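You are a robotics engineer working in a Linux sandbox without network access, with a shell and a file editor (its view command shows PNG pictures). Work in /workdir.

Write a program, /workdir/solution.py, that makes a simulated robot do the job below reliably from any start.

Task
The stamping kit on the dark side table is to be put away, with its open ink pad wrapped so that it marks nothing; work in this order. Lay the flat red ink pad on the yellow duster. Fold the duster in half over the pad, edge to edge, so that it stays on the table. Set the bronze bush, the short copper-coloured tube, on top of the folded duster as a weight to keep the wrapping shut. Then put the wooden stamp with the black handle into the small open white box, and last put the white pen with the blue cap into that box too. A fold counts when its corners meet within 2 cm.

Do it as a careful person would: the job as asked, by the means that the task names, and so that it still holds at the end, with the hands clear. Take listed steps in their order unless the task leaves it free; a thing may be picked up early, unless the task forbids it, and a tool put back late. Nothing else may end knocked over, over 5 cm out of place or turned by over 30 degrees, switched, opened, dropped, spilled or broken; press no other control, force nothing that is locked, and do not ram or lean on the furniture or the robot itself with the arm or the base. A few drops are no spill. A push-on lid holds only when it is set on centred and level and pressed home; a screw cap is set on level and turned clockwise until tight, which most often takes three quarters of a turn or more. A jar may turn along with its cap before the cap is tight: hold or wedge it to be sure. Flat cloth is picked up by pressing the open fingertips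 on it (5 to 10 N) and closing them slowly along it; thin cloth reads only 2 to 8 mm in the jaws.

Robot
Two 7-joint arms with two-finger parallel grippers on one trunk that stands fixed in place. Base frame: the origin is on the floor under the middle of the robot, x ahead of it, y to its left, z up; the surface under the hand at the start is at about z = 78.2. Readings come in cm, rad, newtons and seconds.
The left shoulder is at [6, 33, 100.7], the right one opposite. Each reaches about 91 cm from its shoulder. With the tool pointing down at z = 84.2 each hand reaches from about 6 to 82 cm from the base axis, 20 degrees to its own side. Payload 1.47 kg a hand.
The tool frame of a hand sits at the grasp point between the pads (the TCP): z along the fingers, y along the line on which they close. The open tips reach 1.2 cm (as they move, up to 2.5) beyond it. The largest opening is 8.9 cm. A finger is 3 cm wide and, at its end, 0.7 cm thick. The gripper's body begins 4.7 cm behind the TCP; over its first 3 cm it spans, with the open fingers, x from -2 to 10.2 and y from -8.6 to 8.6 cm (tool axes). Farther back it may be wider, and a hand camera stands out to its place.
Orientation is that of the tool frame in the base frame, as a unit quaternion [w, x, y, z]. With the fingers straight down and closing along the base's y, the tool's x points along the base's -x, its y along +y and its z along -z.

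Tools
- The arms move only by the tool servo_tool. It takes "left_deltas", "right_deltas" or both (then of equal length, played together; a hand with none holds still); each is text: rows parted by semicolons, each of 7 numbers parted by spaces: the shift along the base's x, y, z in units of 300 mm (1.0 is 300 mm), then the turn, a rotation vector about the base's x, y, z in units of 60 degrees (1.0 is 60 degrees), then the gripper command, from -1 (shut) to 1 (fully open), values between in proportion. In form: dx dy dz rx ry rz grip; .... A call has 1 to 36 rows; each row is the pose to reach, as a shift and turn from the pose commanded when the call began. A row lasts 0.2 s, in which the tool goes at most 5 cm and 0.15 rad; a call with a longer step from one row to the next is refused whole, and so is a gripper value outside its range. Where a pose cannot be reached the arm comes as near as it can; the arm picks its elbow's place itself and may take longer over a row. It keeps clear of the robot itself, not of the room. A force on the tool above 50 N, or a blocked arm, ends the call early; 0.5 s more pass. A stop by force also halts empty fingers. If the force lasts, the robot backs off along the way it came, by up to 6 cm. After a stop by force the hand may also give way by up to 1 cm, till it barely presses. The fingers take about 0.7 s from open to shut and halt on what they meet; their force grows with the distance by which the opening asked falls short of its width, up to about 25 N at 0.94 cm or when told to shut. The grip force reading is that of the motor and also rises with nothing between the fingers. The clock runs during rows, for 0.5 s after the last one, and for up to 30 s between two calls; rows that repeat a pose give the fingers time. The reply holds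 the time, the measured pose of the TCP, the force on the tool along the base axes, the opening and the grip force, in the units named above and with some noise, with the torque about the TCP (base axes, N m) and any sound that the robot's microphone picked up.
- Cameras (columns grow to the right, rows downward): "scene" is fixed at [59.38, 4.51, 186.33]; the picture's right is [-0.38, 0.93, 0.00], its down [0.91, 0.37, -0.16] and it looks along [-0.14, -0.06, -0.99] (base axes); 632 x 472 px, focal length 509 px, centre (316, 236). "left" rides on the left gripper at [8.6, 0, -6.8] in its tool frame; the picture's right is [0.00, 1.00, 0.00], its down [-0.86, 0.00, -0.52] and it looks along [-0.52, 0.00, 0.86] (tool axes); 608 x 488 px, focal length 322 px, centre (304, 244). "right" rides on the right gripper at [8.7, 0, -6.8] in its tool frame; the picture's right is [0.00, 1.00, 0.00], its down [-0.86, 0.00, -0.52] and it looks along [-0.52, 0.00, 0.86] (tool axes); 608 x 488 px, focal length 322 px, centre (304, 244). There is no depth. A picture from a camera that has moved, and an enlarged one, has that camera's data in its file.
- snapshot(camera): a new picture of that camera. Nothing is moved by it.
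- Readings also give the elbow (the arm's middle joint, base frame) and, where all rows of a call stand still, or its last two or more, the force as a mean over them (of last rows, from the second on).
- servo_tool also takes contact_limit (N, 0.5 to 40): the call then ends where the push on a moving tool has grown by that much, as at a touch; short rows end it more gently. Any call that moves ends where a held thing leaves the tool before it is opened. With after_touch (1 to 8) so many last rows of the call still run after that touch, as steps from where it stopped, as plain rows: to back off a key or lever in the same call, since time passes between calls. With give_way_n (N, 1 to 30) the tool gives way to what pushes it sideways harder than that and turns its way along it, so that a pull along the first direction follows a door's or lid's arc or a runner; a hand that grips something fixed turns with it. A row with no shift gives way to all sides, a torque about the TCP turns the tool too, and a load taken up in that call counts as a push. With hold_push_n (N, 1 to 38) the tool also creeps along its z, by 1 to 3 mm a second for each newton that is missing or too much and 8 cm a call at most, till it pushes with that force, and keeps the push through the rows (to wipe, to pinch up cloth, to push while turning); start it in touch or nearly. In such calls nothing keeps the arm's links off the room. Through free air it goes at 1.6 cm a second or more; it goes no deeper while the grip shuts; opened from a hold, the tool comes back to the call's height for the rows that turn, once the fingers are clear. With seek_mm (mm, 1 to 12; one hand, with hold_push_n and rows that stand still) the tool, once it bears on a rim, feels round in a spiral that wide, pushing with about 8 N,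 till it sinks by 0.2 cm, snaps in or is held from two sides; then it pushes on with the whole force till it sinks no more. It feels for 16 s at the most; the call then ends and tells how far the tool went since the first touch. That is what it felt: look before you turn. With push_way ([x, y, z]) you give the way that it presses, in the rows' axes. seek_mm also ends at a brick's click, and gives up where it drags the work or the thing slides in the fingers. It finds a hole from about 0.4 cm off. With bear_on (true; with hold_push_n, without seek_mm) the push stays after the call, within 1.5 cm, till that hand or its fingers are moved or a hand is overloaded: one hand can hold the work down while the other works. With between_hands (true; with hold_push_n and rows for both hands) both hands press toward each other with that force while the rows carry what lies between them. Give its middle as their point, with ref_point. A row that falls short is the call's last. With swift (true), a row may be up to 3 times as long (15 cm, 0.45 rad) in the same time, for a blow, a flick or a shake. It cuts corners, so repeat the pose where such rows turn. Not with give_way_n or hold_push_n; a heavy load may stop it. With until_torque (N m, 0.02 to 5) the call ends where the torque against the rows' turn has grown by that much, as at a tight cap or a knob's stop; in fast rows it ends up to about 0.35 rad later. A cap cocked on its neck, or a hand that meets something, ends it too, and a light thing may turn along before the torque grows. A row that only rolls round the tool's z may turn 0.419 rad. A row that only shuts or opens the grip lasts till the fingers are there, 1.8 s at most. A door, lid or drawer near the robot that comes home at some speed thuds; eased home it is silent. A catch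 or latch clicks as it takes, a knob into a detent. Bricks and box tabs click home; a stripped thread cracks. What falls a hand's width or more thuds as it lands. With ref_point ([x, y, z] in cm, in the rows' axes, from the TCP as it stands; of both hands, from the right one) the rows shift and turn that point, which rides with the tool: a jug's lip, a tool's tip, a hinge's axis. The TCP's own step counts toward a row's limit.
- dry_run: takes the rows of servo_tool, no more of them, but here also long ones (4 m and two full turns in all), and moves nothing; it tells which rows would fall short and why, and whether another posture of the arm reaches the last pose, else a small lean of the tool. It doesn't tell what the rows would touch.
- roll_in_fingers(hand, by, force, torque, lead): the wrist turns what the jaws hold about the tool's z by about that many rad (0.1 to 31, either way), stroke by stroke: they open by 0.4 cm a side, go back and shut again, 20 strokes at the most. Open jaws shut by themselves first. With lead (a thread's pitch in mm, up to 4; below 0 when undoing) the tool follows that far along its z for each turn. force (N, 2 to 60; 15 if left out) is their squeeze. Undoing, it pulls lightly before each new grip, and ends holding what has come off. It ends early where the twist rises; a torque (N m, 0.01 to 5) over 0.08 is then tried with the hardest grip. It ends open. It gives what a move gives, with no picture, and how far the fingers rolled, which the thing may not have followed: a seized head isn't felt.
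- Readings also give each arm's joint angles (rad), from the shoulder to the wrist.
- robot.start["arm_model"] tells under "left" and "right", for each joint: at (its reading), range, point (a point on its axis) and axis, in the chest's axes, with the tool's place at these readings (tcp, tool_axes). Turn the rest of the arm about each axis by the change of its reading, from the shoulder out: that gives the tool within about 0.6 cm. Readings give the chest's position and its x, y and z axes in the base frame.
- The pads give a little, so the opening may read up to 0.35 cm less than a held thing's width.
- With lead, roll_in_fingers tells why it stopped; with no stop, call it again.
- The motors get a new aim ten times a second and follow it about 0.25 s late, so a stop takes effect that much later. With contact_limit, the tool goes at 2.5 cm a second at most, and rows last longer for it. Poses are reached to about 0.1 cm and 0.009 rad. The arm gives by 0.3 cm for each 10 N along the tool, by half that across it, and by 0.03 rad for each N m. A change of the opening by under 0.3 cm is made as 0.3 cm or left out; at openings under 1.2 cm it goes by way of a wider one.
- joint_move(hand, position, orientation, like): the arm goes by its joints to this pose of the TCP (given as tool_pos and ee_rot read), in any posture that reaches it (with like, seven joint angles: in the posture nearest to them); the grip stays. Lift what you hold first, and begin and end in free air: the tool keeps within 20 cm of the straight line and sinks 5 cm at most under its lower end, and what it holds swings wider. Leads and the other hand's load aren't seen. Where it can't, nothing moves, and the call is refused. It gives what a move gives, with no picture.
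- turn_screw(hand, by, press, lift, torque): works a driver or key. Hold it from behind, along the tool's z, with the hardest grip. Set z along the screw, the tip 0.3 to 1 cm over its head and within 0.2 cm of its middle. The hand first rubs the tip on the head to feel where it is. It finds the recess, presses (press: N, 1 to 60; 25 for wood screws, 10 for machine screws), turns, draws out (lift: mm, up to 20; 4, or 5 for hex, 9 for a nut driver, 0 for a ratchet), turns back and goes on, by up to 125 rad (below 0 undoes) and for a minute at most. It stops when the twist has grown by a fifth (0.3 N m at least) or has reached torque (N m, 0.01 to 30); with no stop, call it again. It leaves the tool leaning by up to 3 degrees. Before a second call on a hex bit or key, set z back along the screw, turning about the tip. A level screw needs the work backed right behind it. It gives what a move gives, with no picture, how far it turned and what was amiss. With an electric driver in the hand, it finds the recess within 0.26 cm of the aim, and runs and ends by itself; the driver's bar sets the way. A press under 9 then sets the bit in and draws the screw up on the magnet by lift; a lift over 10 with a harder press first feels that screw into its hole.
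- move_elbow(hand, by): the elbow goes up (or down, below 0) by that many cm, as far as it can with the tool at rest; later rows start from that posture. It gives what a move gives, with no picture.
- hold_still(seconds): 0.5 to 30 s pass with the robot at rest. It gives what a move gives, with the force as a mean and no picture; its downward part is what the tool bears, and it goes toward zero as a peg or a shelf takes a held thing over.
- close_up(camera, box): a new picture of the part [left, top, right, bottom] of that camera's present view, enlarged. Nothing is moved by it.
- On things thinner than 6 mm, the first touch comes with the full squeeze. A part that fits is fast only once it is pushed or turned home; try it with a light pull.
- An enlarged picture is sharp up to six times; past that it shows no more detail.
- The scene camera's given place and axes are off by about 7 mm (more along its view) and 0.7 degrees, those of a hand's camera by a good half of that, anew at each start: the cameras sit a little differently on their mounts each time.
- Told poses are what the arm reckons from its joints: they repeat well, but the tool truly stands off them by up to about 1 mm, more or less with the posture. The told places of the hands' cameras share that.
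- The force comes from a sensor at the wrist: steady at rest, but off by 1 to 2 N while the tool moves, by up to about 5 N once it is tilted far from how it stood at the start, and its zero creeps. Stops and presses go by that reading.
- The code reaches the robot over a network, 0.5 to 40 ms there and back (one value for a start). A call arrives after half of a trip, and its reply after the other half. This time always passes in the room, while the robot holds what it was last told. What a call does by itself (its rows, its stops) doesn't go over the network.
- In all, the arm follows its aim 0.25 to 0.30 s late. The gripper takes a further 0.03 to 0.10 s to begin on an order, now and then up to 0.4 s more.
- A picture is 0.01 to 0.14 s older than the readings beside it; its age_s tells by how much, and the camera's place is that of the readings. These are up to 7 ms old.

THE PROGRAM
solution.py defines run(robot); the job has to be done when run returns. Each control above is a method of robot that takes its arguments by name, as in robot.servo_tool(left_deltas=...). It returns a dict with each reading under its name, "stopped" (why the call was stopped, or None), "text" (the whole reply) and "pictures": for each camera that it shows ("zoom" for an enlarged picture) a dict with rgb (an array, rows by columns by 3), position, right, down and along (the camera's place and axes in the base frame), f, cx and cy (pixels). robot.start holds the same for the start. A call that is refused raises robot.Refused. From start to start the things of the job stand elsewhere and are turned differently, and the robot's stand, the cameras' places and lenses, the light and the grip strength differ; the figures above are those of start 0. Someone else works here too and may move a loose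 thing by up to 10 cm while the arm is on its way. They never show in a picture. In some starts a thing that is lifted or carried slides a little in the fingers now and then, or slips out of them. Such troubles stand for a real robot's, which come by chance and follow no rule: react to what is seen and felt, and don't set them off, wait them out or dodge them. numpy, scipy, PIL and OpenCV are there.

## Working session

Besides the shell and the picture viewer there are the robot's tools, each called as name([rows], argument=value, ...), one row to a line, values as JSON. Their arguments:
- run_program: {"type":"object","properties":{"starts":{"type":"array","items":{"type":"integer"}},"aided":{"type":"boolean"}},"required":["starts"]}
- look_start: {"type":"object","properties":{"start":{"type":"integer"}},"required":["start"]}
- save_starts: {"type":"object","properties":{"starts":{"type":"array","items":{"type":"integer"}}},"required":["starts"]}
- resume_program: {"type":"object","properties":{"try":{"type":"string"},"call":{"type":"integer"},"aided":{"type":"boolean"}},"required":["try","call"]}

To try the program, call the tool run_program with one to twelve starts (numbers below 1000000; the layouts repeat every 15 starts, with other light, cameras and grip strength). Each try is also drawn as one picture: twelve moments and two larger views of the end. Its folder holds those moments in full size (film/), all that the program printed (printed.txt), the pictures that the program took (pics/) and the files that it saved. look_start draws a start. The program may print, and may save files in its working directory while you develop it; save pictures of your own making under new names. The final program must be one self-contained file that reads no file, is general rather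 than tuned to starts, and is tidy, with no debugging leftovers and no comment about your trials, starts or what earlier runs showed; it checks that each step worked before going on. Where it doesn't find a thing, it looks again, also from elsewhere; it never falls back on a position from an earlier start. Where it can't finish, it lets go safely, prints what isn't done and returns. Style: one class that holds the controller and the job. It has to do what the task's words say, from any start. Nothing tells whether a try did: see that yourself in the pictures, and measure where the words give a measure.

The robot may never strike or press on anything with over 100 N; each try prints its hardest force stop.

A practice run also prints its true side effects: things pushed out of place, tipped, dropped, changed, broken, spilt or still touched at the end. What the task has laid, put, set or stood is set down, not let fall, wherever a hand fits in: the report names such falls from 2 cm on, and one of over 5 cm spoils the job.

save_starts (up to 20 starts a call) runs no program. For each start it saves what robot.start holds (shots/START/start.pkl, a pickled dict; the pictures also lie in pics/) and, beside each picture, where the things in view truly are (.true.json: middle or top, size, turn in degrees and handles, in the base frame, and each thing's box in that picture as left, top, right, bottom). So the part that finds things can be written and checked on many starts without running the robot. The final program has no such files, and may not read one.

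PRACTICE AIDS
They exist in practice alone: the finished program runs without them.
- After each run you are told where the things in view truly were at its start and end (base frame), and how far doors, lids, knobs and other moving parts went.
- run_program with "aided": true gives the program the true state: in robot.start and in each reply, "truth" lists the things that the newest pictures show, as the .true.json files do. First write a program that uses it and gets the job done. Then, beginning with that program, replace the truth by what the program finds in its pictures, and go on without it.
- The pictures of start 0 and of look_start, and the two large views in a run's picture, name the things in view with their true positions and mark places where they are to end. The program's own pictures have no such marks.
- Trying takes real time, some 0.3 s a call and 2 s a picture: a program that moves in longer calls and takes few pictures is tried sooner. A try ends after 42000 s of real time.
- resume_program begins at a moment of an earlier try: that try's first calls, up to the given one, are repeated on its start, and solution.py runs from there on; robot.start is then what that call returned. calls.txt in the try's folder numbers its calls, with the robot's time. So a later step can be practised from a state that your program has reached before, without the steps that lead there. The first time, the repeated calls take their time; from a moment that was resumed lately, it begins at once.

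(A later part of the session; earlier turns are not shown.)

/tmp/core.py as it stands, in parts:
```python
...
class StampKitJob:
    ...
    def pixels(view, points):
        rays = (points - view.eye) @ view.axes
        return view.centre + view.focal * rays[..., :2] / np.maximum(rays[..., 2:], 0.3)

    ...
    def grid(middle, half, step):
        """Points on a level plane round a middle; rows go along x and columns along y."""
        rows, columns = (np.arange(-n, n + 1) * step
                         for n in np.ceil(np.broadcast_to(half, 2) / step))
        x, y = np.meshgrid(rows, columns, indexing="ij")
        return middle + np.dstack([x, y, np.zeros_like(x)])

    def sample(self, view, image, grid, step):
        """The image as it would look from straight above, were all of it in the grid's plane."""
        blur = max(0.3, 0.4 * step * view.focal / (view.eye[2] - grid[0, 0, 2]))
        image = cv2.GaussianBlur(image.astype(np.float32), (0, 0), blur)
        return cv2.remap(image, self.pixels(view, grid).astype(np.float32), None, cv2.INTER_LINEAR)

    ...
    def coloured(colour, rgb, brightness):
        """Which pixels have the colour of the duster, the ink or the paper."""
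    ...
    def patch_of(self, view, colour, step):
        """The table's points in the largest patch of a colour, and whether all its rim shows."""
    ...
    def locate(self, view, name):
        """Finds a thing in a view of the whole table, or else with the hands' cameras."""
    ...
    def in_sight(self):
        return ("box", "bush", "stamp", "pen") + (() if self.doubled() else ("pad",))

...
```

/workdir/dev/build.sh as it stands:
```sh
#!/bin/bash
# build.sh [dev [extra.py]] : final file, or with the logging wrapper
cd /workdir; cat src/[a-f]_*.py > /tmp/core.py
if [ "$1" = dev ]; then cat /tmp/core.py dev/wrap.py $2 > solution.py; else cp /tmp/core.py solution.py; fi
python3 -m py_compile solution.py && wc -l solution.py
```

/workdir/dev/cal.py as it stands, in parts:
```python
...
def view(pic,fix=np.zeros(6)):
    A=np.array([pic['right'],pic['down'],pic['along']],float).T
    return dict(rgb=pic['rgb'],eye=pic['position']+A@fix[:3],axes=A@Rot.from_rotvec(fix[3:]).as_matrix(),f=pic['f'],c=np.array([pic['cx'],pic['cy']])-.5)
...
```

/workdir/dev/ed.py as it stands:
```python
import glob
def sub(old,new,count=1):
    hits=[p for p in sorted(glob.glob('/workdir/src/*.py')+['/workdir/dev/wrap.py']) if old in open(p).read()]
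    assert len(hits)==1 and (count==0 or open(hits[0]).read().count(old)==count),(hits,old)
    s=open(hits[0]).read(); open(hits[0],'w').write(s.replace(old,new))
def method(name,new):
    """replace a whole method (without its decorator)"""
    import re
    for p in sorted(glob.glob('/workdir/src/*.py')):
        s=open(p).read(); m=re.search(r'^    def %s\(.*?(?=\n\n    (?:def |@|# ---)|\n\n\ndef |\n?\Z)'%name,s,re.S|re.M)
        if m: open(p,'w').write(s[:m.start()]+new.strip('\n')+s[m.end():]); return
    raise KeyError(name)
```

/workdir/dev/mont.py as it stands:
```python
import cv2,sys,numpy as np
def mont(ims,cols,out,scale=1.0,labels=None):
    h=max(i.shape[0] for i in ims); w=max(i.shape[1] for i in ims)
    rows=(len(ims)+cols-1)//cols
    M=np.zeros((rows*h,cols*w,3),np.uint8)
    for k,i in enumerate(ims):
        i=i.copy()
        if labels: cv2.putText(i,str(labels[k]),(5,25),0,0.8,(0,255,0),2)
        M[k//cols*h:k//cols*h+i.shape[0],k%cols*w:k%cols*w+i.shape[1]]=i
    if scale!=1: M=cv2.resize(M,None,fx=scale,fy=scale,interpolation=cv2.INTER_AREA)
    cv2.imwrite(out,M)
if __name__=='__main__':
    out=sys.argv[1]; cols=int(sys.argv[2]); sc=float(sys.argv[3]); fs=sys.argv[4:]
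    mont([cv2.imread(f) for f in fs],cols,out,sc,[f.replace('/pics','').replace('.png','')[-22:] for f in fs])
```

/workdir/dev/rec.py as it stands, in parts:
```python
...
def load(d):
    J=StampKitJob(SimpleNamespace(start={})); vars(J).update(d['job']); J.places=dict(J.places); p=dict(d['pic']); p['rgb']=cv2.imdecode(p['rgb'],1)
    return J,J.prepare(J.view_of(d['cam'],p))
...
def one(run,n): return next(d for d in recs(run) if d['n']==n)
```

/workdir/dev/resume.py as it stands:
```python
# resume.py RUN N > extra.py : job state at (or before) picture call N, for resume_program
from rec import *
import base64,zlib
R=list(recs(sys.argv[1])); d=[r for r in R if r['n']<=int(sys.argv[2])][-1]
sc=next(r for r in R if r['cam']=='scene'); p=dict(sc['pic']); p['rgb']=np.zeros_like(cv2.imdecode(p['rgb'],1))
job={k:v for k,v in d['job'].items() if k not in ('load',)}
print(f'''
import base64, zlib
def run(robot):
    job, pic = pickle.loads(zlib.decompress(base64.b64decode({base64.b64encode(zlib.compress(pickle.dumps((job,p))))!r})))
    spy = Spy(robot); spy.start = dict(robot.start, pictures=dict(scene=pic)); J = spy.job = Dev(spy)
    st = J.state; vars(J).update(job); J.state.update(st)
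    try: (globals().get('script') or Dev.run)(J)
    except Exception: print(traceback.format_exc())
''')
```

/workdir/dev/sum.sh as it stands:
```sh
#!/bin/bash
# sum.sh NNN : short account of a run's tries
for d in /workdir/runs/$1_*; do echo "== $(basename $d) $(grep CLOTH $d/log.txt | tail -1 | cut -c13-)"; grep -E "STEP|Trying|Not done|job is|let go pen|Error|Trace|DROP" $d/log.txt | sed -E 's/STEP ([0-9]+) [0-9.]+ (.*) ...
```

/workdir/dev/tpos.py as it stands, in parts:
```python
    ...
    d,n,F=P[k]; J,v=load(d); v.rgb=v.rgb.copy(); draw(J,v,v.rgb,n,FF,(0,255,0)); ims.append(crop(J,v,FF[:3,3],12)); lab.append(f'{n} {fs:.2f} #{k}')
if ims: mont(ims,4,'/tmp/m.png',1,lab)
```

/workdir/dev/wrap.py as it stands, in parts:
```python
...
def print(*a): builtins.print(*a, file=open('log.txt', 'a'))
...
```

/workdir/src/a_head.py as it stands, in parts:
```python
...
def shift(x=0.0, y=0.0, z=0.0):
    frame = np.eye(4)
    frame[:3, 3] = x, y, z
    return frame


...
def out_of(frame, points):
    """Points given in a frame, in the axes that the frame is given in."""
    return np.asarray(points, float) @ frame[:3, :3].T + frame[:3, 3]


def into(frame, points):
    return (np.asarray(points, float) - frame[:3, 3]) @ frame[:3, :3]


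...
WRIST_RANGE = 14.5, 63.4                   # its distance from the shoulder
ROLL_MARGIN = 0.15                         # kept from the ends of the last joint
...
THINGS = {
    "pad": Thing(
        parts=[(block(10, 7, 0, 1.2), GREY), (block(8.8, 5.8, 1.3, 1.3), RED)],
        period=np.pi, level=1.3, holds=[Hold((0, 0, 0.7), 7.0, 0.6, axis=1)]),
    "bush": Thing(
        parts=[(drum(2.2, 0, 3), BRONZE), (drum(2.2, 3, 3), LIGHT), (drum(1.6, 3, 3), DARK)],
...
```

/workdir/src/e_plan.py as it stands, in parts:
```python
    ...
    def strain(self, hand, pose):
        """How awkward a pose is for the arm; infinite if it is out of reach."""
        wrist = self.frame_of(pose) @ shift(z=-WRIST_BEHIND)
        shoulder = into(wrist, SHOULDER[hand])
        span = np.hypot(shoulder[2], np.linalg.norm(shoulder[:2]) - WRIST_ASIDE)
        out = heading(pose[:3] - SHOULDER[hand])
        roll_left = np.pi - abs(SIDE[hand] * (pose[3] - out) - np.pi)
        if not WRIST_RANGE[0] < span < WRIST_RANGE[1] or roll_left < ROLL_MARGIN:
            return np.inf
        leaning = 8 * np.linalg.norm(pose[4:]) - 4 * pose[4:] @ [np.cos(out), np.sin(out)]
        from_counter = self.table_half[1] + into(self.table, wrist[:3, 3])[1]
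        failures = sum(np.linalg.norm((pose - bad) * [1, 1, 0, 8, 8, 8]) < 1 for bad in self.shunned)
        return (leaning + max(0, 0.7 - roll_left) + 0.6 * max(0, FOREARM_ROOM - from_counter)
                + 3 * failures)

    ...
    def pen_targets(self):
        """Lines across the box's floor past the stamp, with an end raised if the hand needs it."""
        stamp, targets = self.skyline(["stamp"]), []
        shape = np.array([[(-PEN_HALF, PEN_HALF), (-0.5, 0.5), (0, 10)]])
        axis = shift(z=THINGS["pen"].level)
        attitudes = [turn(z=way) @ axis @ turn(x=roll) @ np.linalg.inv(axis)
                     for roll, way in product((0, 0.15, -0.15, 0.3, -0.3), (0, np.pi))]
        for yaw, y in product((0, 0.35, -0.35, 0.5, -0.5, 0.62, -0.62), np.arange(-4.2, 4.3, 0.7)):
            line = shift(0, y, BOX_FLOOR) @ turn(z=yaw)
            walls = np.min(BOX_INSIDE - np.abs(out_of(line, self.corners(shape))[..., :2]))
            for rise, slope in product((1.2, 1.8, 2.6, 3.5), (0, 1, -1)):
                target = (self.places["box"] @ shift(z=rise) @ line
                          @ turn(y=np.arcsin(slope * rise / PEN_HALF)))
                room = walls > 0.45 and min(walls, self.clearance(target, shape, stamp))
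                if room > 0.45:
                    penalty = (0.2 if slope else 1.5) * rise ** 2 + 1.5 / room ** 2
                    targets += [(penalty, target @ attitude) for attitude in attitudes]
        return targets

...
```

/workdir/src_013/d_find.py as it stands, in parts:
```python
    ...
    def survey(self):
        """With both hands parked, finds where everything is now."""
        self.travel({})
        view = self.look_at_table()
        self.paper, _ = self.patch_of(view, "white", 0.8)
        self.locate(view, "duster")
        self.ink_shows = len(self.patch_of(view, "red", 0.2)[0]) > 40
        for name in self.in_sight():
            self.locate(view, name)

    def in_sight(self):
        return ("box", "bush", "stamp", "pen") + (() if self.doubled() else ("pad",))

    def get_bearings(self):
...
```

run_program(starts=[45,46,47,82,100,57,58,59,23,64], aided=true)

```text
start 45: the program ran to its end; ended at 129 s after 64 calls; force stops 0; side effects: none; picture: runs/015_start45/film.png
truly, at the start (base frame, cm): red ink pad middle [41.1, 20.6, 77.9], turned -96.0 degrees; yellow duster middle [50.9, -5.2, 77.3], its own corners [[62.2, 6.0, 77.3], [40.4, 6.3, 77.3], [40.1, -15.7, 77.3], [61.9, -16.0, 77.3]], 100% lying open; side table top top [48.1, -5.0, 77.2], turned -179.0 degrees; bronze bush middle [29.1, -38.4, 78.7], turned -84.0 degrees; paid stamp middle [38.9, -37.4, 81.1], turned 82.0 degrees; small white box middle [53.4, -29.1, 80.7], turned 66.0 degrees; ballpoint pen middle [36.9, -8.8, 77.7], turned -99.0 degrees; picking list middle [58.8, 20.1, 77.2], its own corners [[47.5, 26.3, 77.3], [49.3, 11.6, 77.2], [70.1, 14.0, 77.2], [68.4, 28.7, 77.2]], 100% lying open
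truly, at the end (base frame, cm): red ink pad middle [46.3, -4.8, 78.0], turned 89.0 degrees; yellow duster middle [45.4, -5.1, 77.7], its own corners [[41.1, 6.0, 78.2], [41.1, 6.3, 77.3], [40.6, -15.7, 77.3], [40.9, -15.4, 78.2]], 49% lying open; side table top top [48.1, -5.0, 77.2], turned -179.0 degrees; bronze bush middle [29.1, -38.4, 78.7], turned -84.0 degrees; paid stamp middle [38.9, -37.4, 81.1], turned 82.0 degrees; small white box middle [53.4, -29.1, 80.7], turned 66.0 degrees; ballpoint pen middle [36.9, -8.8, 77.7], turned -99.0 degrees

start 46: the program ran to its end; ended at 290 s after 131 calls; force stops 0; side effects: none; picture: runs/015_start46/film.png
truly, at the start (base frame, cm): red ink pad middle [37.6, 21.0, 78.8], turned 6.0 degrees; yellow duster middle [59.8, -2.7, 78.3], its own corners [[70.7, 8.8, 78.3], [48.9, 8.4, 78.3], [49.3, -13.6, 78.3], [71.0, -13.2, 78.3]], 100% lying open; side table top top [57.0, -2.6, 78.2], turned -178.0 degrees; bronze bush middle [41.9, -29.4, 79.7], turned -113.0 degrees; paid stamp middle [37.6, -36.2, 82.1], turned -16.0 degrees; small white box middle [62.4, -26.8, 81.7], turned -29.0 degrees; ballpoint pen middle [36.7, -7.2, 78.6], turned 56.0 degrees
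truly, at the end (base frame, cm): red ink pad middle [53.3, -2.5, 78.9], turned -88.0 degrees; yellow duster middle [52.5, -2.8, 78.7], its own corners [[47.7, 8.2, 79.2], [47.9, 8.4, 78.3], [48.2, -13.5, 78.3], [48.4, -13.3, 79.2]], 49% lying open; side table top top [57.0, -2.6, 78.2], turned -178.0 degrees; bronze bush middle [53.2, -2.9, 81.2], turned -169.0 degrees; paid stamp middle [63.5, -21.1, 82.5], turned -31.0 degrees; small white box middle [62.5, -26.8, 81.7], turned -29.0 degrees; ballpoint pen middle [63.1, -27.3, 79.0], turned 33.0 degrees
truly, parts that move: microwave door turns from 0 (shut) to 100 (open) degrees: 0 at the start, 0 to 0 on the way, 0 at the end

start 47: the program ran to its end; ended at 307 s after 134 calls; force stops 0; side effects: none; picture: runs/015_start47/film.png
truly, at the start (base frame, cm): red ink pad middle [55.4, 26.2, 78.7], turned -99.0 degrees; yellow duster middle [70.5, 0.7, 78.1], its own corners [[83.0, 10.6, 78.2], [61.3, 13.3, 78.2], [58.5, -8.6, 78.2], [80.2, -11.2, 78.2]], 100% lying open; side table top top [67.7, 1.2, 78.1], turned 174.0 degrees; bronze bush middle [48.1, -14.9, 79.6], turned 166.0 degrees; paid stamp middle [59.7, -28.5, 82.0], turned -74.0 degrees; small white box middle [79.4, -26.2, 81.6], turned 100.0 degrees; ballpoint pen middle [47.7, 10.6, 78.5], turned 72.0 degrees
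truly, at the end (base frame, cm): red ink pad middle [55.3, 2.8, 78.8], turned -98.0 degrees; yellow duster middle [54.4, 2.7, 78.6], its own corners [[51.4, 14.3, 79.1], [51.4, 14.5, 78.2], [48.6, -7.3, 78.2], [48.8, -7.0, 79.1]], 50% lying open; side table top top [67.7, 1.2, 78.1], turned 174.0 degrees; bronze bush middle [54.7, 2.5, 81.0], turned 99.0 degrees; paid stamp middle [54.4, -29.1, 79.6], turned -61.0 degrees; small white box middle [79.4, -26.2, 81.6], turned 100.0 degrees; ballpoint pen middle [46.3, 23.7, 78.5], turned 72.0 degrees; water bottle middle [34.3, -62.9, 100.1], turned 174.0 degrees
truly, parts that move: microwave door turns from 0 (shut) to 100 (open) degrees: 0 at the start, 0 to 0 on the way, 0 at the end

start 82: the program ran to its end; ended at 339 s after 147 calls; force stops 0; side effects: none; picture: runs/015_start82/film.png
truly, at the start (base frame, cm): red ink pad middle [43.6, 14.2, 78.5], turned -34.0 degrees; yellow duster middle [66.1, -2.7, 77.9], its own corners [[76.8, 9.2, 77.9], [55.0, 8.2, 77.9], [55.9, -13.8, 77.9], [77.7, -12.8, 77.9]], 100% lying open; side table top top [63.3, -2.6, 77.8], turned -176.0 degrees; bronze bush middle [47.6, -22.3, 79.3], turned 47.0 degrees; paid stamp middle [54.7, -36.7, 81.7], turned -170.0 degrees; small white box middle [77.4, -27.4, 81.3], turned 35.0 degrees; ballpoint pen middle [44.0, -12.9, 78.3], turned 27.0 degrees
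truly, at the end (base frame, cm): red ink pad middle [55.5, -2.5, 78.6], turned -86.0 degrees; yellow duster middle [54.5, -3.2, 78.4], its own corners [[49.5, 7.8, 78.8], [49.7, 8.0, 77.9], [50.5, -14.0, 77.9], [50.5, -13.6, 78.8]], 49% lying open; side table top top [63.3, -2.6, 77.8], turned -176.0 degrees; bronze bush middle [55.2, -2.9, 80.8], turned 79.0 degrees; paid stamp middle [72.9, -24.4, 82.1], turned 37.0 degrees; small white box middle [77.4, -27.4, 81.3], turned 35.0 degrees; ballpoint pen middle [78.1, -27.0, 78.7], turned 99.0 degrees
truly, parts that move: microwave door turns from 0 (shut) to 100 (open) degrees: 0 at the start, 0 to 0 on the way, 0 at the end

start 100: the program ran to its end; ended at 340 s after 151 calls; force stops 0; side effects: none; picture: runs/015_start100/film.png
truly, at the start (base frame, cm): red ink pad middle [35.5, 11.8, 78.7], turned -101.0 degrees; yellow duster middle [55.5, -18.5, 78.2], its own corners [[67.8, -8.4, 78.2], [46.1, -6.0, 78.2], [43.6, -27.8, 78.2], [65.3, -30.3, 78.2]], 100% lying open; side table top top [52.7, -18.0, 78.1], turned 175.0 degrees; bronze bush middle [41.8, -37.3, 79.6], turned -162.0 degrees; paid stamp middle [31.8, -49.0, 82.0], turned 169.0 degrees; small white box middle [63.5, -47.8, 81.6], turned -2.0 degrees; ballpoint pen middle [36.1, -18.8, 78.5], turned -117.0 degrees
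truly, at the end (base frame, cm): red ink pad middle [46.4, -14.1, 78.8], turned 83.0 degrees; yellow duster middle [45.6, -14.4, 78.6], its own corners [[42.5, -2.8, 79.1], [42.6, -2.7, 78.2], [39.9, -24.4, 78.2], [40.1, -24.1, 79.1]], 49% lying open; side table top top [52.7, -18.0, 78.1], turned 175.0 degrees; bronze bush middle [46.3, -14.5, 81.1], turned -49.0 degrees; paid stamp middle [61.9, -42.4, 82.4], turned 178.0 degrees; small white box middle [63.5, -47.8, 81.6], turned -2.0 degrees; ballpoint pen middle [64.0, -48.0, 78.9], turned -122.0 degrees
truly, parts that move: microwave door turns from 0 (shut) to 100 (open) degrees: 0 at the start, 0 to 0 on the way, 0 at the end

start 57: the program ran to its end; ended at 332 s after 129 calls; force stops 0; side effects: none; picture: runs/015_start57/film.png
truly, at the start (base frame, cm): red ink pad middle [42.0, 22.2, 78.1], turned -151.0 degrees; yellow duster middle [56.2, -0.3, 77.6], its own corners [[66.3, 12.1, 77.6], [44.6, 10.0, 77.6], [46.5, -11.9, 77.6], [68.2, -9.9, 77.6]], 100% lying open; side table top top [53.4, -0.4, 77.5], turned -173.0 degrees; bronze bush middle [36.7, -13.4, 79.0], turned 173.0 degrees; paid stamp middle [39.2, -32.6, 81.4], turned -172.0 degrees; small white box middle [71.4, -27.2, 81.0], turned -27.0 degrees; ballpoint pen middle [43.0, -15.3, 77.9], turned 106.0 degrees; picking list middle [61.4, 25.7, 77.5], its own corners [[49.5, 30.6, 77.5], [52.8, 16.2, 77.5], [73.2, 20.8, 77.5], [70.0, 35.2, 77.5]], 100% lying open; mini oven flex middle [80.2, -37.3, 108.7]; microwave flex middle [79.9, -35.0, 94.6]
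truly, at the end (base frame, cm): red ink pad middle [49.5, 2.5, 78.2], turned 96.0 degrees; yellow duster middle [48.6, 1.9, 78.0], its own corners [[42.8, 12.4, 78.4], [43.1, 12.8, 77.6], [45.0, -9.1, 77.6], [45.5, -8.9, 78.4]], 49% lying open; side table top top [53.4, -0.4, 77.5], turned -173.0 degrees; bronze bush middle [49.2, 2.2, 80.5], turned 148.0 degrees; paid stamp middle [70.3, -21.9, 81.8], turned -121.0 degrees; small white box middle [71.4, -27.2, 81.0], turned -27.0 degrees; ballpoint pen middle [72.0, -27.3, 78.3], turned -145.0 degrees
truly, parts that move: microwave door turns from 0 (shut) to 100 (open) degrees: 0 at the start, 0 to 0 on the way, 0 at the end

start 58: the program ran to its end; ended at 371 s after 148 calls; force stops 0; side effects: none; picture: runs/015_start58/film.png
truly, at the start (base frame, cm): red ink pad middle [36.0, 23.8, 78.2], turned -164.0 degrees; yellow duster middle [56.0, -3.6, 77.6], its own corners [[66.3, 8.6, 77.6], [44.5, 6.9, 77.6], [46.2, -15.1, 77.6], [67.9, -13.4, 77.6]], 100% lying open; side table top top [53.2, -3.7, 77.5], turned -174.0 degrees; bronze bush middle [54.8, -32.8, 79.0], turned 44.0 degrees; paid stamp middle [37.4, -15.8, 81.4], turned -81.0 degrees; small white box middle [69.5, -28.1, 81.0], turned 131.0 degrees; ballpoint pen middle [32.5, -0.2, 78.0], turned -91.0 degrees; mini oven flex middle [79.5, -41.0, 108.7]; microwave flex middle [79.3, -38.7, 94.6]
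truly, at the end (base frame, cm): red ink pad middle [51.2, -3.9, 78.3], turned -85.0 degrees; yellow duster middle [50.2, -4.1, 78.0], its own corners [[45.0, 6.7, 78.5], [45.0, 6.9, 77.6], [46.4, -15.0, 77.6], [46.6, -14.6, 78.5]], 50% lying open; side table top top [53.2, -3.7, 77.5], turned -174.0 degrees; bronze bush middle [50.9, -4.3, 80.5], turned -160.0 degrees; paid stamp middle [64.0, -30.3, 81.8], turned 135.0 degrees; small white box middle [69.5, -28.1, 81.0], turned 131.0 degrees; ballpoint pen middle [69.7, -28.3, 78.4], turned 68.0 degrees
truly, parts that move: microwave door turns from 0 (shut) to 100 (open) degrees: 0 at the start, 0 to 0 on the way, 0 at the end

start 59: the program ran to its end; ended at 430 s after 170 calls; force stops 0; side effects: none; picture: runs/015_start59/film.png
truly, at the start (base frame, cm): red ink pad middle [35.7, 20.0, 78.0], turned -120.0 degrees; yellow duster middle [60.6, -5.7, 77.5], its own corners [[71.0, 6.4, 77.5], [49.3, 4.9, 77.5], [50.6, -17.0, 77.5], [72.3, -15.6, 77.5]], 100% lying open; side table top top [57.8, -5.7, 77.4], turned -175.0 degrees; bronze bush middle [37.9, -15.8, 78.9], turned 105.0 degrees; paid stamp middle [45.4, -26.3, 81.3], turned -3.0 degrees; small white box middle [62.3, -34.6, 80.9], turned -9.0 degrees; ballpoint pen middle [43.4, 1.5, 77.8], turned -81.0 degrees; picking list middle [66.5, 20.1, 77.4], its own corners [[54.8, 25.4, 77.4], [57.6, 10.9, 77.4], [78.3, 14.9, 77.4], [75.4, 29.4, 77.4]], 100% lying open; office light switch middle [74.0, 48.9, 115.0], turned to 50.0 degrees (shut 0.0, open 50.0)
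truly, at the end (base frame, cm): red ink pad middle [54.2, -5.9, 78.1], turned -87.0 degrees; yellow duster middle [53.2, -6.2, 77.9], its own corners [[47.9, 4.6, 78.4], [48.2, 4.8, 77.5], [49.3, -17.1, 77.5], [49.4, -16.9, 78.3]], 50% lying open; side table top top [57.8, -5.7, 77.4], turned -175.0 degrees; bronze bush middle [53.8, -6.0, 80.4], turned 79.0 degrees; paid stamp middle [64.9, -29.8, 81.7], turned -8.0 degrees; small white box middle [62.3, -34.6, 80.9], turned -9.0 degrees; ballpoint pen middle [61.8, -34.4, 78.2], turned 110.0 degrees
truly, parts that move: office light switch turns from 0 (shut) to 50 (open) degrees: 50 at the start, 50 to 50 on the way, 50 at the end; microwave door turns from 0 (shut) to 100 (open) degrees: 0 at the start, 0 to 0 on the way, 0 at the end

start 23: the program ran to its end; ended at 382 s after 164 calls; force stops 0; side effects: none; picture: runs/015_start23/film.png
truly, at the start (base frame, cm): red ink pad middle [41.2, 19.6, 78.3], turned 176.0 degrees; yellow duster middle [64.8, -6.3, 77.7], its own corners [[76.3, 4.7, 77.7], [54.5, 5.4, 77.8], [53.7, -16.5, 77.7], [75.5, -17.3, 77.8]], 100% lying open; side table top top [62.0, -6.0, 77.7], turned 180.0 degrees; bronze bush middle [48.7, -0.5, 79.1], turned 86.0 degrees; paid stamp middle [62.5, -22.8, 81.5], turned -2.0 degrees; small white box middle [61.3, -38.6, 81.1], turned -49.0 degrees; ballpoint pen middle [56.2, 15.2, 78.1], turned 123.0 degrees; picking list middle [73.2, 18.9, 77.7], its own corners [[62.0, 25.2, 77.7], [63.4, 10.5, 77.7], [84.3, 12.5, 77.7], [82.9, 27.3, 77.7]], 100% lying open
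truly, at the end (base frame, cm): red ink pad middle [53.9, -4.0, 78.4], turned 87.0 degrees; yellow duster middle [53.1, -4.2, 78.2], its own corners [[49.3, 7.1, 78.7], [49.2, 7.2, 77.7], [48.2, -14.7, 77.7], [48.2, -14.1, 78.6]], 49% lying open; side table top top [62.0, -6.0, 77.7], turned 180.0 degrees; bronze bush middle [53.7, -3.9, 80.6], turned 142.0 degrees; paid stamp middle [56.3, -38.7, 81.9], turned -138.0 degrees; small white box middle [61.3, -38.6, 81.1], turned -49.0 degrees; ballpoint pen middle [61.6, -39.1, 78.5], turned 72.0 degrees
truly, parts that move: microwave door turns from 0 (shut) to 100 (open) degrees: 0 at the start, 0 to 0 on the way, 0 at the end

start 64: the program ran to its end; ended at 311 s after 132 calls; force stops 0; side effects: ballpoint pen was let fall 2 cm into its place; picture: runs/015_start64/film.png
truly, at the start (base frame, cm): red ink pad middle [36.2, 31.9, 78.4], turned 24.0 degrees; yellow duster middle [60.3, 5.3, 77.8], its own corners [[70.5, 17.6, 77.8], [48.8, 15.7, 77.9], [50.6, -6.2, 77.8], [72.3, -4.3, 77.9]], 100% lying open; side table top top [57.5, 5.3, 77.8], turned -174.0 degrees; bronze bush middle [54.0, -28.6, 79.2], turned 27.0 degrees; paid stamp middle [61.7, -24.0, 81.6], turned 63.0 degrees; small white box middle [73.7, -11.9, 81.2], turned 88.0 degrees; ballpoint pen middle [44.8, 24.4, 78.2], turned 11.0 degrees
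truly, at the end (base frame, cm): red ink pad middle [50.8, 7.8, 78.5], turned 95.0 degrees; yellow duster middle [49.9, 7.5, 78.3], its own corners [[44.4, 18.1, 78.7], [44.7, 18.4, 77.8], [46.2, -3.5, 77.8], [46.4, -3.2, 78.7]], 49% lying open; side table top top [57.5, 5.3, 77.8], turned -174.0 degrees; bronze bush middle [50.6, 7.5, 80.7], turned -58.0 degrees; paid stamp middle [70.1, -8.6, 82.0], turned -3.0 degrees; small white box middle [73.7, -11.9, 81.2], turned 88.0 degrees; ballpoint pen middle [73.9, -12.5, 78.6], turned -152.0 degrees
truly, parts that move: microwave door turns from 0 (shut) to 100 (open) degrees: 0 at the start, 0 to 0 on the way, 0 at the end
```

```bash
cd /workdir; cp -r src src_015; dev/sum.sh 015; for s in 45 47; do tail -22 runs/015_start$s/log.txt | sed -E 's/ el \[.*q7 [-0-9.]+//' | cut -c1-170; done
```

```text
== 015_start100  L [-0.1 -0.1  0.9] R [0.2 0.3 0.9] gap 0.91 0.97 top 1.5
16 move pen aside| foot -0.2 tilt 13|36 draw duster clear|47 lay pad|66 fold duster|88 set bush|110 put stamp|130 put pen| foot 0.2 tilt 19|The job is done.
== 015_start23  L [ 0.1 -0.1  1. ] R [0.  0.6 0.9] gap 1.01 1.08 top 1.5
16 move bush aside|36 draw duster clear|47 lay pad|Trying to lay pad: pad is no longer where it was|58 lay pad|77 fold duster|99 set bush|121 put stamp|143 put pen| foot 0.21 tilt 28|The job is done.
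== 015_start45  L [ 0.  -0.3  0.9] R [0.3 0.3 0.9] gap 0.95 0.99 top 1.5
16 lay pad|35 fold duster|57 fold duster|Trying to fold duster: duster lies neither flat nor folded in half|58 fold duster|Trying to fold duster: duster lies neither flat nor folded in half|59 fold duster|Trying to fold duster: duster lies neither flat nor folded in half|60 fold duster|Trying to fold duster: duster lies neither flat nor folded in half|61 fold duster|Trying to fold duster: duster lies neither flat nor folded in half|62 fold duster|Trying to fold duster: duster lies neither flat nor folded in half|63 fold duster|Trying to fold duster: duster lies neither flat nor folded in half|64 fold duster|Not done: fold duster; set bush on duster; put stamp into box; put pen into box
== 015_start46  L [-0.2 -0.2  0.9] R [0.2 0.2 0.9] gap 0.94 0.94 top 1.5
16 draw duster clear|27 lay pad|46 fold duster|68 fold duster|Trying to fold duster: duster lies neither flat nor folded in half|69 set bush|90 put stamp|111 put pen| foot 0.3 tilt 21|The job is done.
== 015_start47  L [ 0.  -0.2  0.9] R [0.2 0.3 0.9] gap 0.92 0.97 top 1.5
16 move pen aside| foot -0.02 tilt 0|35 draw duster clear|46 lay pad|65 fold duster|87 set bush|107 put stamp|Trying to put stamp: stamp can't be put down as it is held|127 fold duster|Trying to fold duster: duster lies neither flat nor folded in half|128 fold duster|Trying to fold duster: duster lies neither flat nor folded in half|129 fold duster|Trying to fold duster: duster lies neither flat nor folded in half|130 fold duster|Trying to fold duster: duster lies neither flat nor folded in half|131 fold duster|Trying to fold duster: duster lies neither flat nor folded in half|132 fold duster|Trying to fold duster: duster lies neither flat nor folded in half|133 fold duster|Trying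 to fold duster: duster lies neither flat nor folded in half|134 fold duster|Not done: fold duster; put stamp into box; put pen into box
== 015_start57  L [-0.3 -0.4  0.8] R [0.5 0.2 0.8] gap 0.94 0.96 top 1.5
15 draw duster clear|26 lay pad|45 fold duster|66 set bush|85 put stamp|106 put pen| foot 0.22 tilt 30|The job is done.
== 015_start58  L [ 0.  -0.2  0.9] R [0.2 0.4 0.9] gap 0.92 1.00 top 1.4
15 lay pad|Trying to lay pad: pad is no longer where it was|26 lay pad|45 fold duster|68 set bush|90 put stamp|111 put pen|Trying to put pen: stopped in row 33 (right hand): held thing left tool|124 put pen| foot 0.24 tilt 155|The job is done.
== 015_start59  L [-0.3 -0.2  0.9] R [0.1 0.2 0.8] gap 0.97 0.83 top 1.4
15 draw duster clear|26 lay pad|45 fold duster|66 set bush|85 put stamp|107 put pen|Trying to put pen: stopped in row 19 (right hand): held thing left tool|121 put pen|Trying to put pen: stopped in row 8 (right hand): held thing left tool|136 put pen|Trying to put pen: stopped in row 10 (right hand): held thing left tool|150 put pen| foot 0.23 tilt 31|The job is done.
== 015_start64  L [-0.3 -0.3  0.9] R [0.2 0.3 0.9] gap 0.99 0.97 top 1.5
16 draw duster clear|27 lay pad|46 fold duster|68 set bush|88 put stamp|110 put pen| foot 0.33 tilt 27|The job is done.
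== 015_start82  L [-0.2 -0.2  0.9] R [0.  0.4 0.9] gap 0.94 0.98 top 1.6
16 move pen aside| foot -0.04 tilt 0|35 draw duster clear|46 lay pad|65 fold duster|86 set bush|106 put stamp|127 put pen| foot 0.26 tilt 26|The job is done.
STEP 59 124.5 fold the duster over the pad cpu 0.0
Trying to fold the duster over the pad: the duster lies neither flat nor folded in half
  duster [45.71 -5.03] depths [9.51 9.88] widths [22.2  22.09] area 232
  CLOTH seen L [ 0.  -0.3  0.9] R [0.3 0.3 0.9] gap 0.95 0.99 top 1.5
STEP 60 124.5 fold the duster over the pad cpu 0.0
Trying to fold the duster over the pad: the duster lies neither flat nor folded in half
  duster [45.68 -5.03] depths [ 9.51 10.  ] widths [22.2  22.09] area 233
  CLOTH seen L [ 0.  -0.3  0.9] R [0.3 0.3 0.9] gap 0.95 0.99 top 1.5
STEP 61 124.5 fold the duster over the pad cpu 0.0
Trying to fold the duster over the pad: the duster lies neither flat nor folded in half
  duster [45.71 -5.03] depths [9.51 9.88] widths [22.2  22.09] area 232
  CLOTH seen L [ 0.  -0.3  0.9] R [0.3 0.3 0.9] gap 0.95 0.99 top 1.5
STEP 62 124.5 fold the duster over the pad cpu 0.0
Trying to fold the duster over the pad: the duster lies neither flat nor folded in half
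  duster [45.71 -5.03] depths [9.51 9.88] widths [22.2  22.09] area 232
  CLOTH seen L [ 0.  -0.3  0.9] R [0.3 0.3 0.9] gap 0.95 0.99 top 1.5
STEP 63 124.5 fold the duster over the pad cpu 0.0
Trying to fold the duster over the pad: the duster lies neither flat nor folded in half
  duster [45.71 -5.03] depths [9.51 9.88] widths [22.2  22.09] area 232
  CLOTH seen L [ 0.  -0.3  0.9] R [0.3 0.3 0.9] gap 0.95 0.99 top 1.5
STEP 64 124.5 fold the duster over the pad cpu 0.0
Not done: fold the duster over the pad; set the bush on the duster; put the stamp into the box; put the pen into the box
    refine 131 scene box 0.55 err [ 0.02 -0.02  0.02] 1 tilt 0
    refine 131 scene stamp 0.58 err [ 0.04 -0.02  0.02] -1 tilt 90 TIPPED
STEP 131 297.3 fold the duster over the pad cpu 0.0
Trying to fold the duster over the pad: the duster lies neither flat nor folded in half
  duster [54.68  2.49] depths [9.71 9.81] widths [22.46 21.87] area 218
  CLOTH seen L [ 0.  -0.2  0.9] R [0.2 0.3 0.9] gap 0.92 0.97 top 1.5
    refine 132 scene box 0.56 err [ 0.02 -0.02  0.02] 1 tilt 0
    refine 132 scene stamp 0.58 err [ 0.04 -0.02  0.02] -1 tilt 90 TIPPED
STEP 132 297.3 fold the duster over the pad cpu 0.0
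Trying to fold the duster over the pad: the duster lies neither flat nor folded in half
  duster [54.68  2.52] depths [9.73 9.81] widths [22.46 21.98] area 218
  CLOTH seen L [ 0.  -0.2  0.9] R [0.2 0.3 0.9] gap 0.92 0.97 top 1.5
    refine 133 scene box 0.56 err [ 0.02 -0.02  0.02] 1 tilt 0
    refine 133 scene stamp 0.57 err [ 0.04 -0.02  0.02] -1 tilt 90 TIPPED
STEP 133 297.3 fold the duster over the pad cpu 0.0
Trying to fold the duster over the pad: the duster lies neither flat nor folded in half
  duster [54.71  2.52] depths [9.73 9.93] widths [22.45 21.98] area 218
  CLOTH seen L [ 0.  -0.2  0.9] R [0.2 0.3 0.9] gap 0.92 0.97 top 1.5
    refine 134 scene box 0.56 err [ 0.02 -0.02  0.02] 1 tilt 0
    refine 134 scene stamp 0.57 err [ 0.04 -0.02  0.02] -1 tilt 90 TIPPED
STEP 134 297.3 fold the duster over the pad cpu 0.0
Not done: fold the duster over the pad; put the stamp into the box; put the pen into the box
```

```bash
cd /workdir; cat > dev/a.py <<'E'
from rec import *
ims=[];lab=[]
for run,n in (('015_start45',58),('015_start46',68),('015_start47',128)):
    J,v=load(one(run,n)); P,_=J.patch_of(v,'red',.2); print(len(P),into(J.table,P.mean(0)),v.brightness)
    im=(255*(v.rgb[...,::-1]/255.)**.7).astype(np.uint8).copy()
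    for p in J.pixels(v,P).astype(int): cv2.circle(im,tuple(p),1,(0,255,0))
    ims.append(im); lab.append(run)
mont(ims,3,'/tmp/m.png',.7,lab)
E
python3 dev/a.py;  awk '/STEP.*put the stamp/{f=1} /STEP.*fold/{f=0} f' runs/015_start47/log.txt | grep -v -E "duster|CLOTH" | sed -E 's/ el \[.*q7 [-0-9.]+//' | cut -c1-170; tail -20 runs/015_start64/log.txt | sed -E 's/ el \[.*q7 [-0-9.]+//' | cut -c1-170
```

```text
78 [-15.94 -33.41   0.  ] 62.0
69 [-14.29 -26.49   0.  ] 54.0
170 [ -4.66 -29.58   0.  ] 52.0
STEP 107 232.2 put the stamp into the box cpu 0.0
  grasp pen ('right', array([46.55, 24.82, 80.94, -1.89,  0.05,  0.14]), ((1.5, 0, 0.45), 1.0, 0.5, None)) cpu 4.2
  grasp stamp ('right', array([ 59.6 , -28.6 ,  84.27,  -2.88,   0.  ,   0.  ]), ((0, 0, 5.9), 2.9, 2.2, None)) cpu 0.4
      . 108 245.7 r [ 59.88 -25.48  12.98] w 4.47 F [0.7, -0.2, 0.4] 
      . 109 246.6 r [ 59.61 -28.58  13.  ] w 4.53 F [0.8, 0.1, 0.1] 
    refine 110 right stamp 0.57 err [-0.06 -0.02 -0.03] -1 tilt 0
      . 111 248.9 r [ 59.66 -28.47  10.11] w 4.47 F [0.3, -0.4, 0.6] 
      . 112 251.7 r [ 59.62 -28.49   6.18] w 4.47 F [0.2, -0.3, 0.5] 
    refine 113 right stamp 0.54 err [-0.18 -0.06 -0.03] -4 tilt 0
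    search 113 right stamp 0.55 err [-0.14 -0.04 -0.03] -4 tilt 0
      . 114 258.8 r [ 59.69 -28.54   6.21] w 2.88 F [-1.0, 0.2, 2.7] 
    refine 115 scene box 0.55 err [-0.02  0.06  0.02] -0 tilt 0
    search 115 scene box 0.55 err [-0.02  0.02  0.02] -0 tilt 0
  grasp pen ('right', array([46.55, 24.9 , 80.94, -1.89,  0.05,  0.14]), ((1.5, 0, 0.45), 1.0, 0.5, None)) cpu 4.0
      . 116 270.7 r [ 73.99 -25.22  14.96] w 2.88 F [0.6, -0.3, -0.1] 
      . 117 271.9 r [ 73.98 -25.27  15.04] w 2.88 F [0.4, -0.3, -0.4] 
    refine 118 scene box 0.48 err [-0.02  0.06  0.02] 1 tilt 0
    search 118 scene box 0.49 err [-0.02  0.08  0.02] -0 tilt 0
    refine 119 right box 0.51 err [0.1  0.06 0.02] -0 tilt 0
    search 119 right box 0.51 err [0.12 0.06 0.02] -0 tilt 0
  grasp pen ('right', array([46.55, 24.9 , 80.94, -1.89,  0.05,  0.14]), ((1.5, 0, 0.45), 1.0, 0.5, None)) cpu 3.9
Trying to put the stamp into the box: the stamp can't be put down as it is held
      . 120 285.4 r [ 59.58 -28.52   7.97] w 1.35 F [-0.1, -1.0, 0.4] e commanded pose is now the measured one
      . 121 287.2 r [ 59.54 -28.49   6.15] w 1.35 F [0.1, -0.3, 0.3] 
      . 122 288.4 r [ 59.54 -28.49   6.15] w 2.55 F [0.1, -0.3, 0.3] 
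      . 123 289.7 r [ 59.5  -28.55  13.05] w 2.55 F [0.4, 0.1, 0.0] 
      . 124 295.5 r [ 22.04 -20.98  30.83] w 2.55 F [0.5, -0.4, 0.0] 
      . 126 297.3 r [ 22.02 -21.    30.93] w 2.55 F [0.3, -0.1, 0.1] 
    refine 127 scene box 0.56 err [ 0.02 -0.02  0.02] -0 tilt 0
    refine 127 scene stamp 0.09 err [ 3.6  -1.38  2.37] -5 tilt 90
    search 127 scene stamp 0.55 err [ 0.04 -0.02  0.02] -1 tilt 90 TIPPED
      . 114 270.8 r [43.11 24.14  6.74] w 2.6 F [0.1, -0.1, -0.1] 
      . 115 273.6 r [43.09 24.1   2.91] w 2.6 F [0.1, -0.3, -0.2] 
    refine 116 right pen 0.83 err [-0.02 -0.02  0.05] -0 tilt 0
      . 117 275.6 r [43.01 24.    2.88] w 0.97 F [-0.2, -0.7, 1.5] 
      . 119 283.3 r [ 69.47 -12.79  15.79] w 0.97 F [0.1, -0.2, -0.4] 
      . 120 284.9 r [ 74.25 -12.26  14.61] w 0.97 F [0.0, -0.1, -0.6] 
    refine 122 right box 0.59 err [-0.   -0.04  0.07] 1 tilt 0
      . 123 288.0 r [ 74.37 -12.35  14.84] w 0.97 F [0.0, -0.1, -0.4] 
      . 124 289.2 r [ 74.32 -12.36  14.71] w 0.97 F [0.0, -0.1, -0.4] 
      . 125 294.4 r [ 74.29 -12.43   6.09] w 0.92 F [0.2, -0.2, 0.1] 
  let go pen [ 74.29 -12.43  83.86  -5.81   0.2    0.1 ] foot 0.33 tilt 27
      . 126 295.6 r [ 74.35 -12.36   6.12] w 2.16 F [0.1, -0.2, -0.5] 
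      . 127 297.2 r [ 74.35 -12.41  12.99] w 2.11 F [0.1, -0.2, -0.4] 
      . 128 305.1 r [ 36.08 -18.57  25.77] w 2.16 F [-0.1, 0.0, -0.3] 
      . 129 308.6 r [ 22.11 -21.    31.27] w 2.16 F [0.2, 0.0, -0.2] 
      . 131 310.6 r [ 22.03 -21.06  31.19] w 2.16 F [0.1, -0.2, -0.1] 
  duster [50.18  7.46] depths [9.99 9.97] widths [21.94 21.7 ] area 215
  CLOTH seen L [-0.3 -0.3  0.9] R [0.2 0.3 0.9] gap 0.99 0.97 top 1.5
    search 132 scene pen 0.70 err [-0.04  0.    0.05] 0 tilt 0
The job is done.
```

View /tmp/m.png

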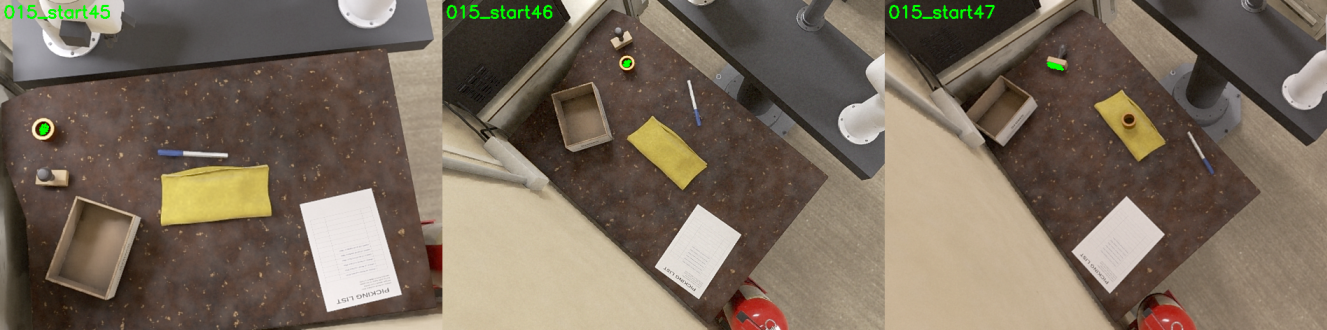

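```bash
cd /workdir; cat > /tmp/e.py <<'E'
import sys; sys.path.insert(0,'/workdir/dev')
from ed import *
sub('''        self.ink_shows = len(self.patch_of(view, "red", 0.2)[0]) > 40
        for name in self.in_sight():
            self.locate(view, name)
''','''        for name in self.in_sight():
            self.locate(view, name)
        ink = out_of(self.places["pad"], self.grid([0, 0, THINGS["pad"].level], [4.4, 2.9], 0.2))
        colours = self.sample(view, view.rgb, ink, 0.2)
        self.ink_shows = self.coloured("red", colours, view.brightness).mean() > 0.2
''')
sub('''        if not WRIST_RANGE[0] < span < WRIST_RANGE[1] or roll_left < ROLL_MARGIN:
            return np.inf
''','''        spare = min(span - WRIST_RANGE[0], WRIST_RANGE[1] - span, 10 * (roll_left - ROLL_MARGIN))
        if spare < (0 if self.load else 0.5):       # a plan leaves room for small corrections
            return np.inf
''')
sub("target = (self.places[\"box\"] @ shift(z=rise) @ line","target = (self.places[\"box\"] @ shift(z=rise - 0.3) @ line")
sub("product((1.2, 1.8, 2.6, 3.5), (0, 1, -1))","product((1.5, 2.1, 2.8, 3.6), (0, 1, -1))")
E
python3 /tmp/e.py
python3 dev/resume.py 015_start47 127 > /tmp/x.py; dev/build.sh dev /tmp/x.py
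```

```text
1387 solution.py
```

resume_program(try="015_start47", call=126, aided=true)

```text
start 47: the program ran to its end; ended at 533 s after 73 calls; force stops 0; side effects: none; picture: runs/016_start47/film.png
truly, at the start (base frame, cm): red ink pad middle [55.4, 26.2, 78.7], turned -99.0 degrees; yellow duster middle [70.5, 0.7, 78.1], its own corners [[83.0, 10.6, 78.2], [61.3, 13.3, 78.2], [58.5, -8.6, 78.2], [80.2, -11.2, 78.2]], 100% lying open; side table top top [67.7, 1.2, 78.1], turned 174.0 degrees; bronze bush middle [48.1, -14.9, 79.6], turned 166.0 degrees; paid stamp middle [59.7, -28.5, 82.0], turned -74.0 degrees; small white box middle [79.4, -26.2, 81.6], turned 100.0 degrees; ballpoint pen middle [47.7, 10.6, 78.5], turned 72.0 degrees
truly, at the end (base frame, cm): red ink pad middle [55.3, 2.8, 78.8], turned -98.0 degrees; yellow duster middle [54.4, 2.7, 78.6], its own corners [[51.4, 14.3, 79.1], [51.4, 14.5, 78.2], [48.6, -7.3, 78.2], [48.8, -7.0, 79.1]], 50% lying open; side table top top [67.7, 1.2, 78.1], turned 174.0 degrees; bronze bush middle [54.7, 2.5, 81.0], turned 99.0 degrees; paid stamp middle [75.9, -27.9, 80.0], turned -79.0 degrees; small white box middle [79.4, -26.2, 81.6], turned 100.0 degrees; ballpoint pen middle [79.2, -23.5, 78.9], turned 171.0 degrees; microwave flex middle [86.3, -38.3, 95.1]; mini oven flex middle [86.1, -40.6, 109.3]; microwave door middle [47.9, -60.0, 100.4], turned to 0.0 degrees (shut 0.0, open 100.0)
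truly, parts that move: microwave door turns from 0 (shut) to 100 (open) degrees: 0 at the start, 0 to 0 on the way, 0 at the end
```

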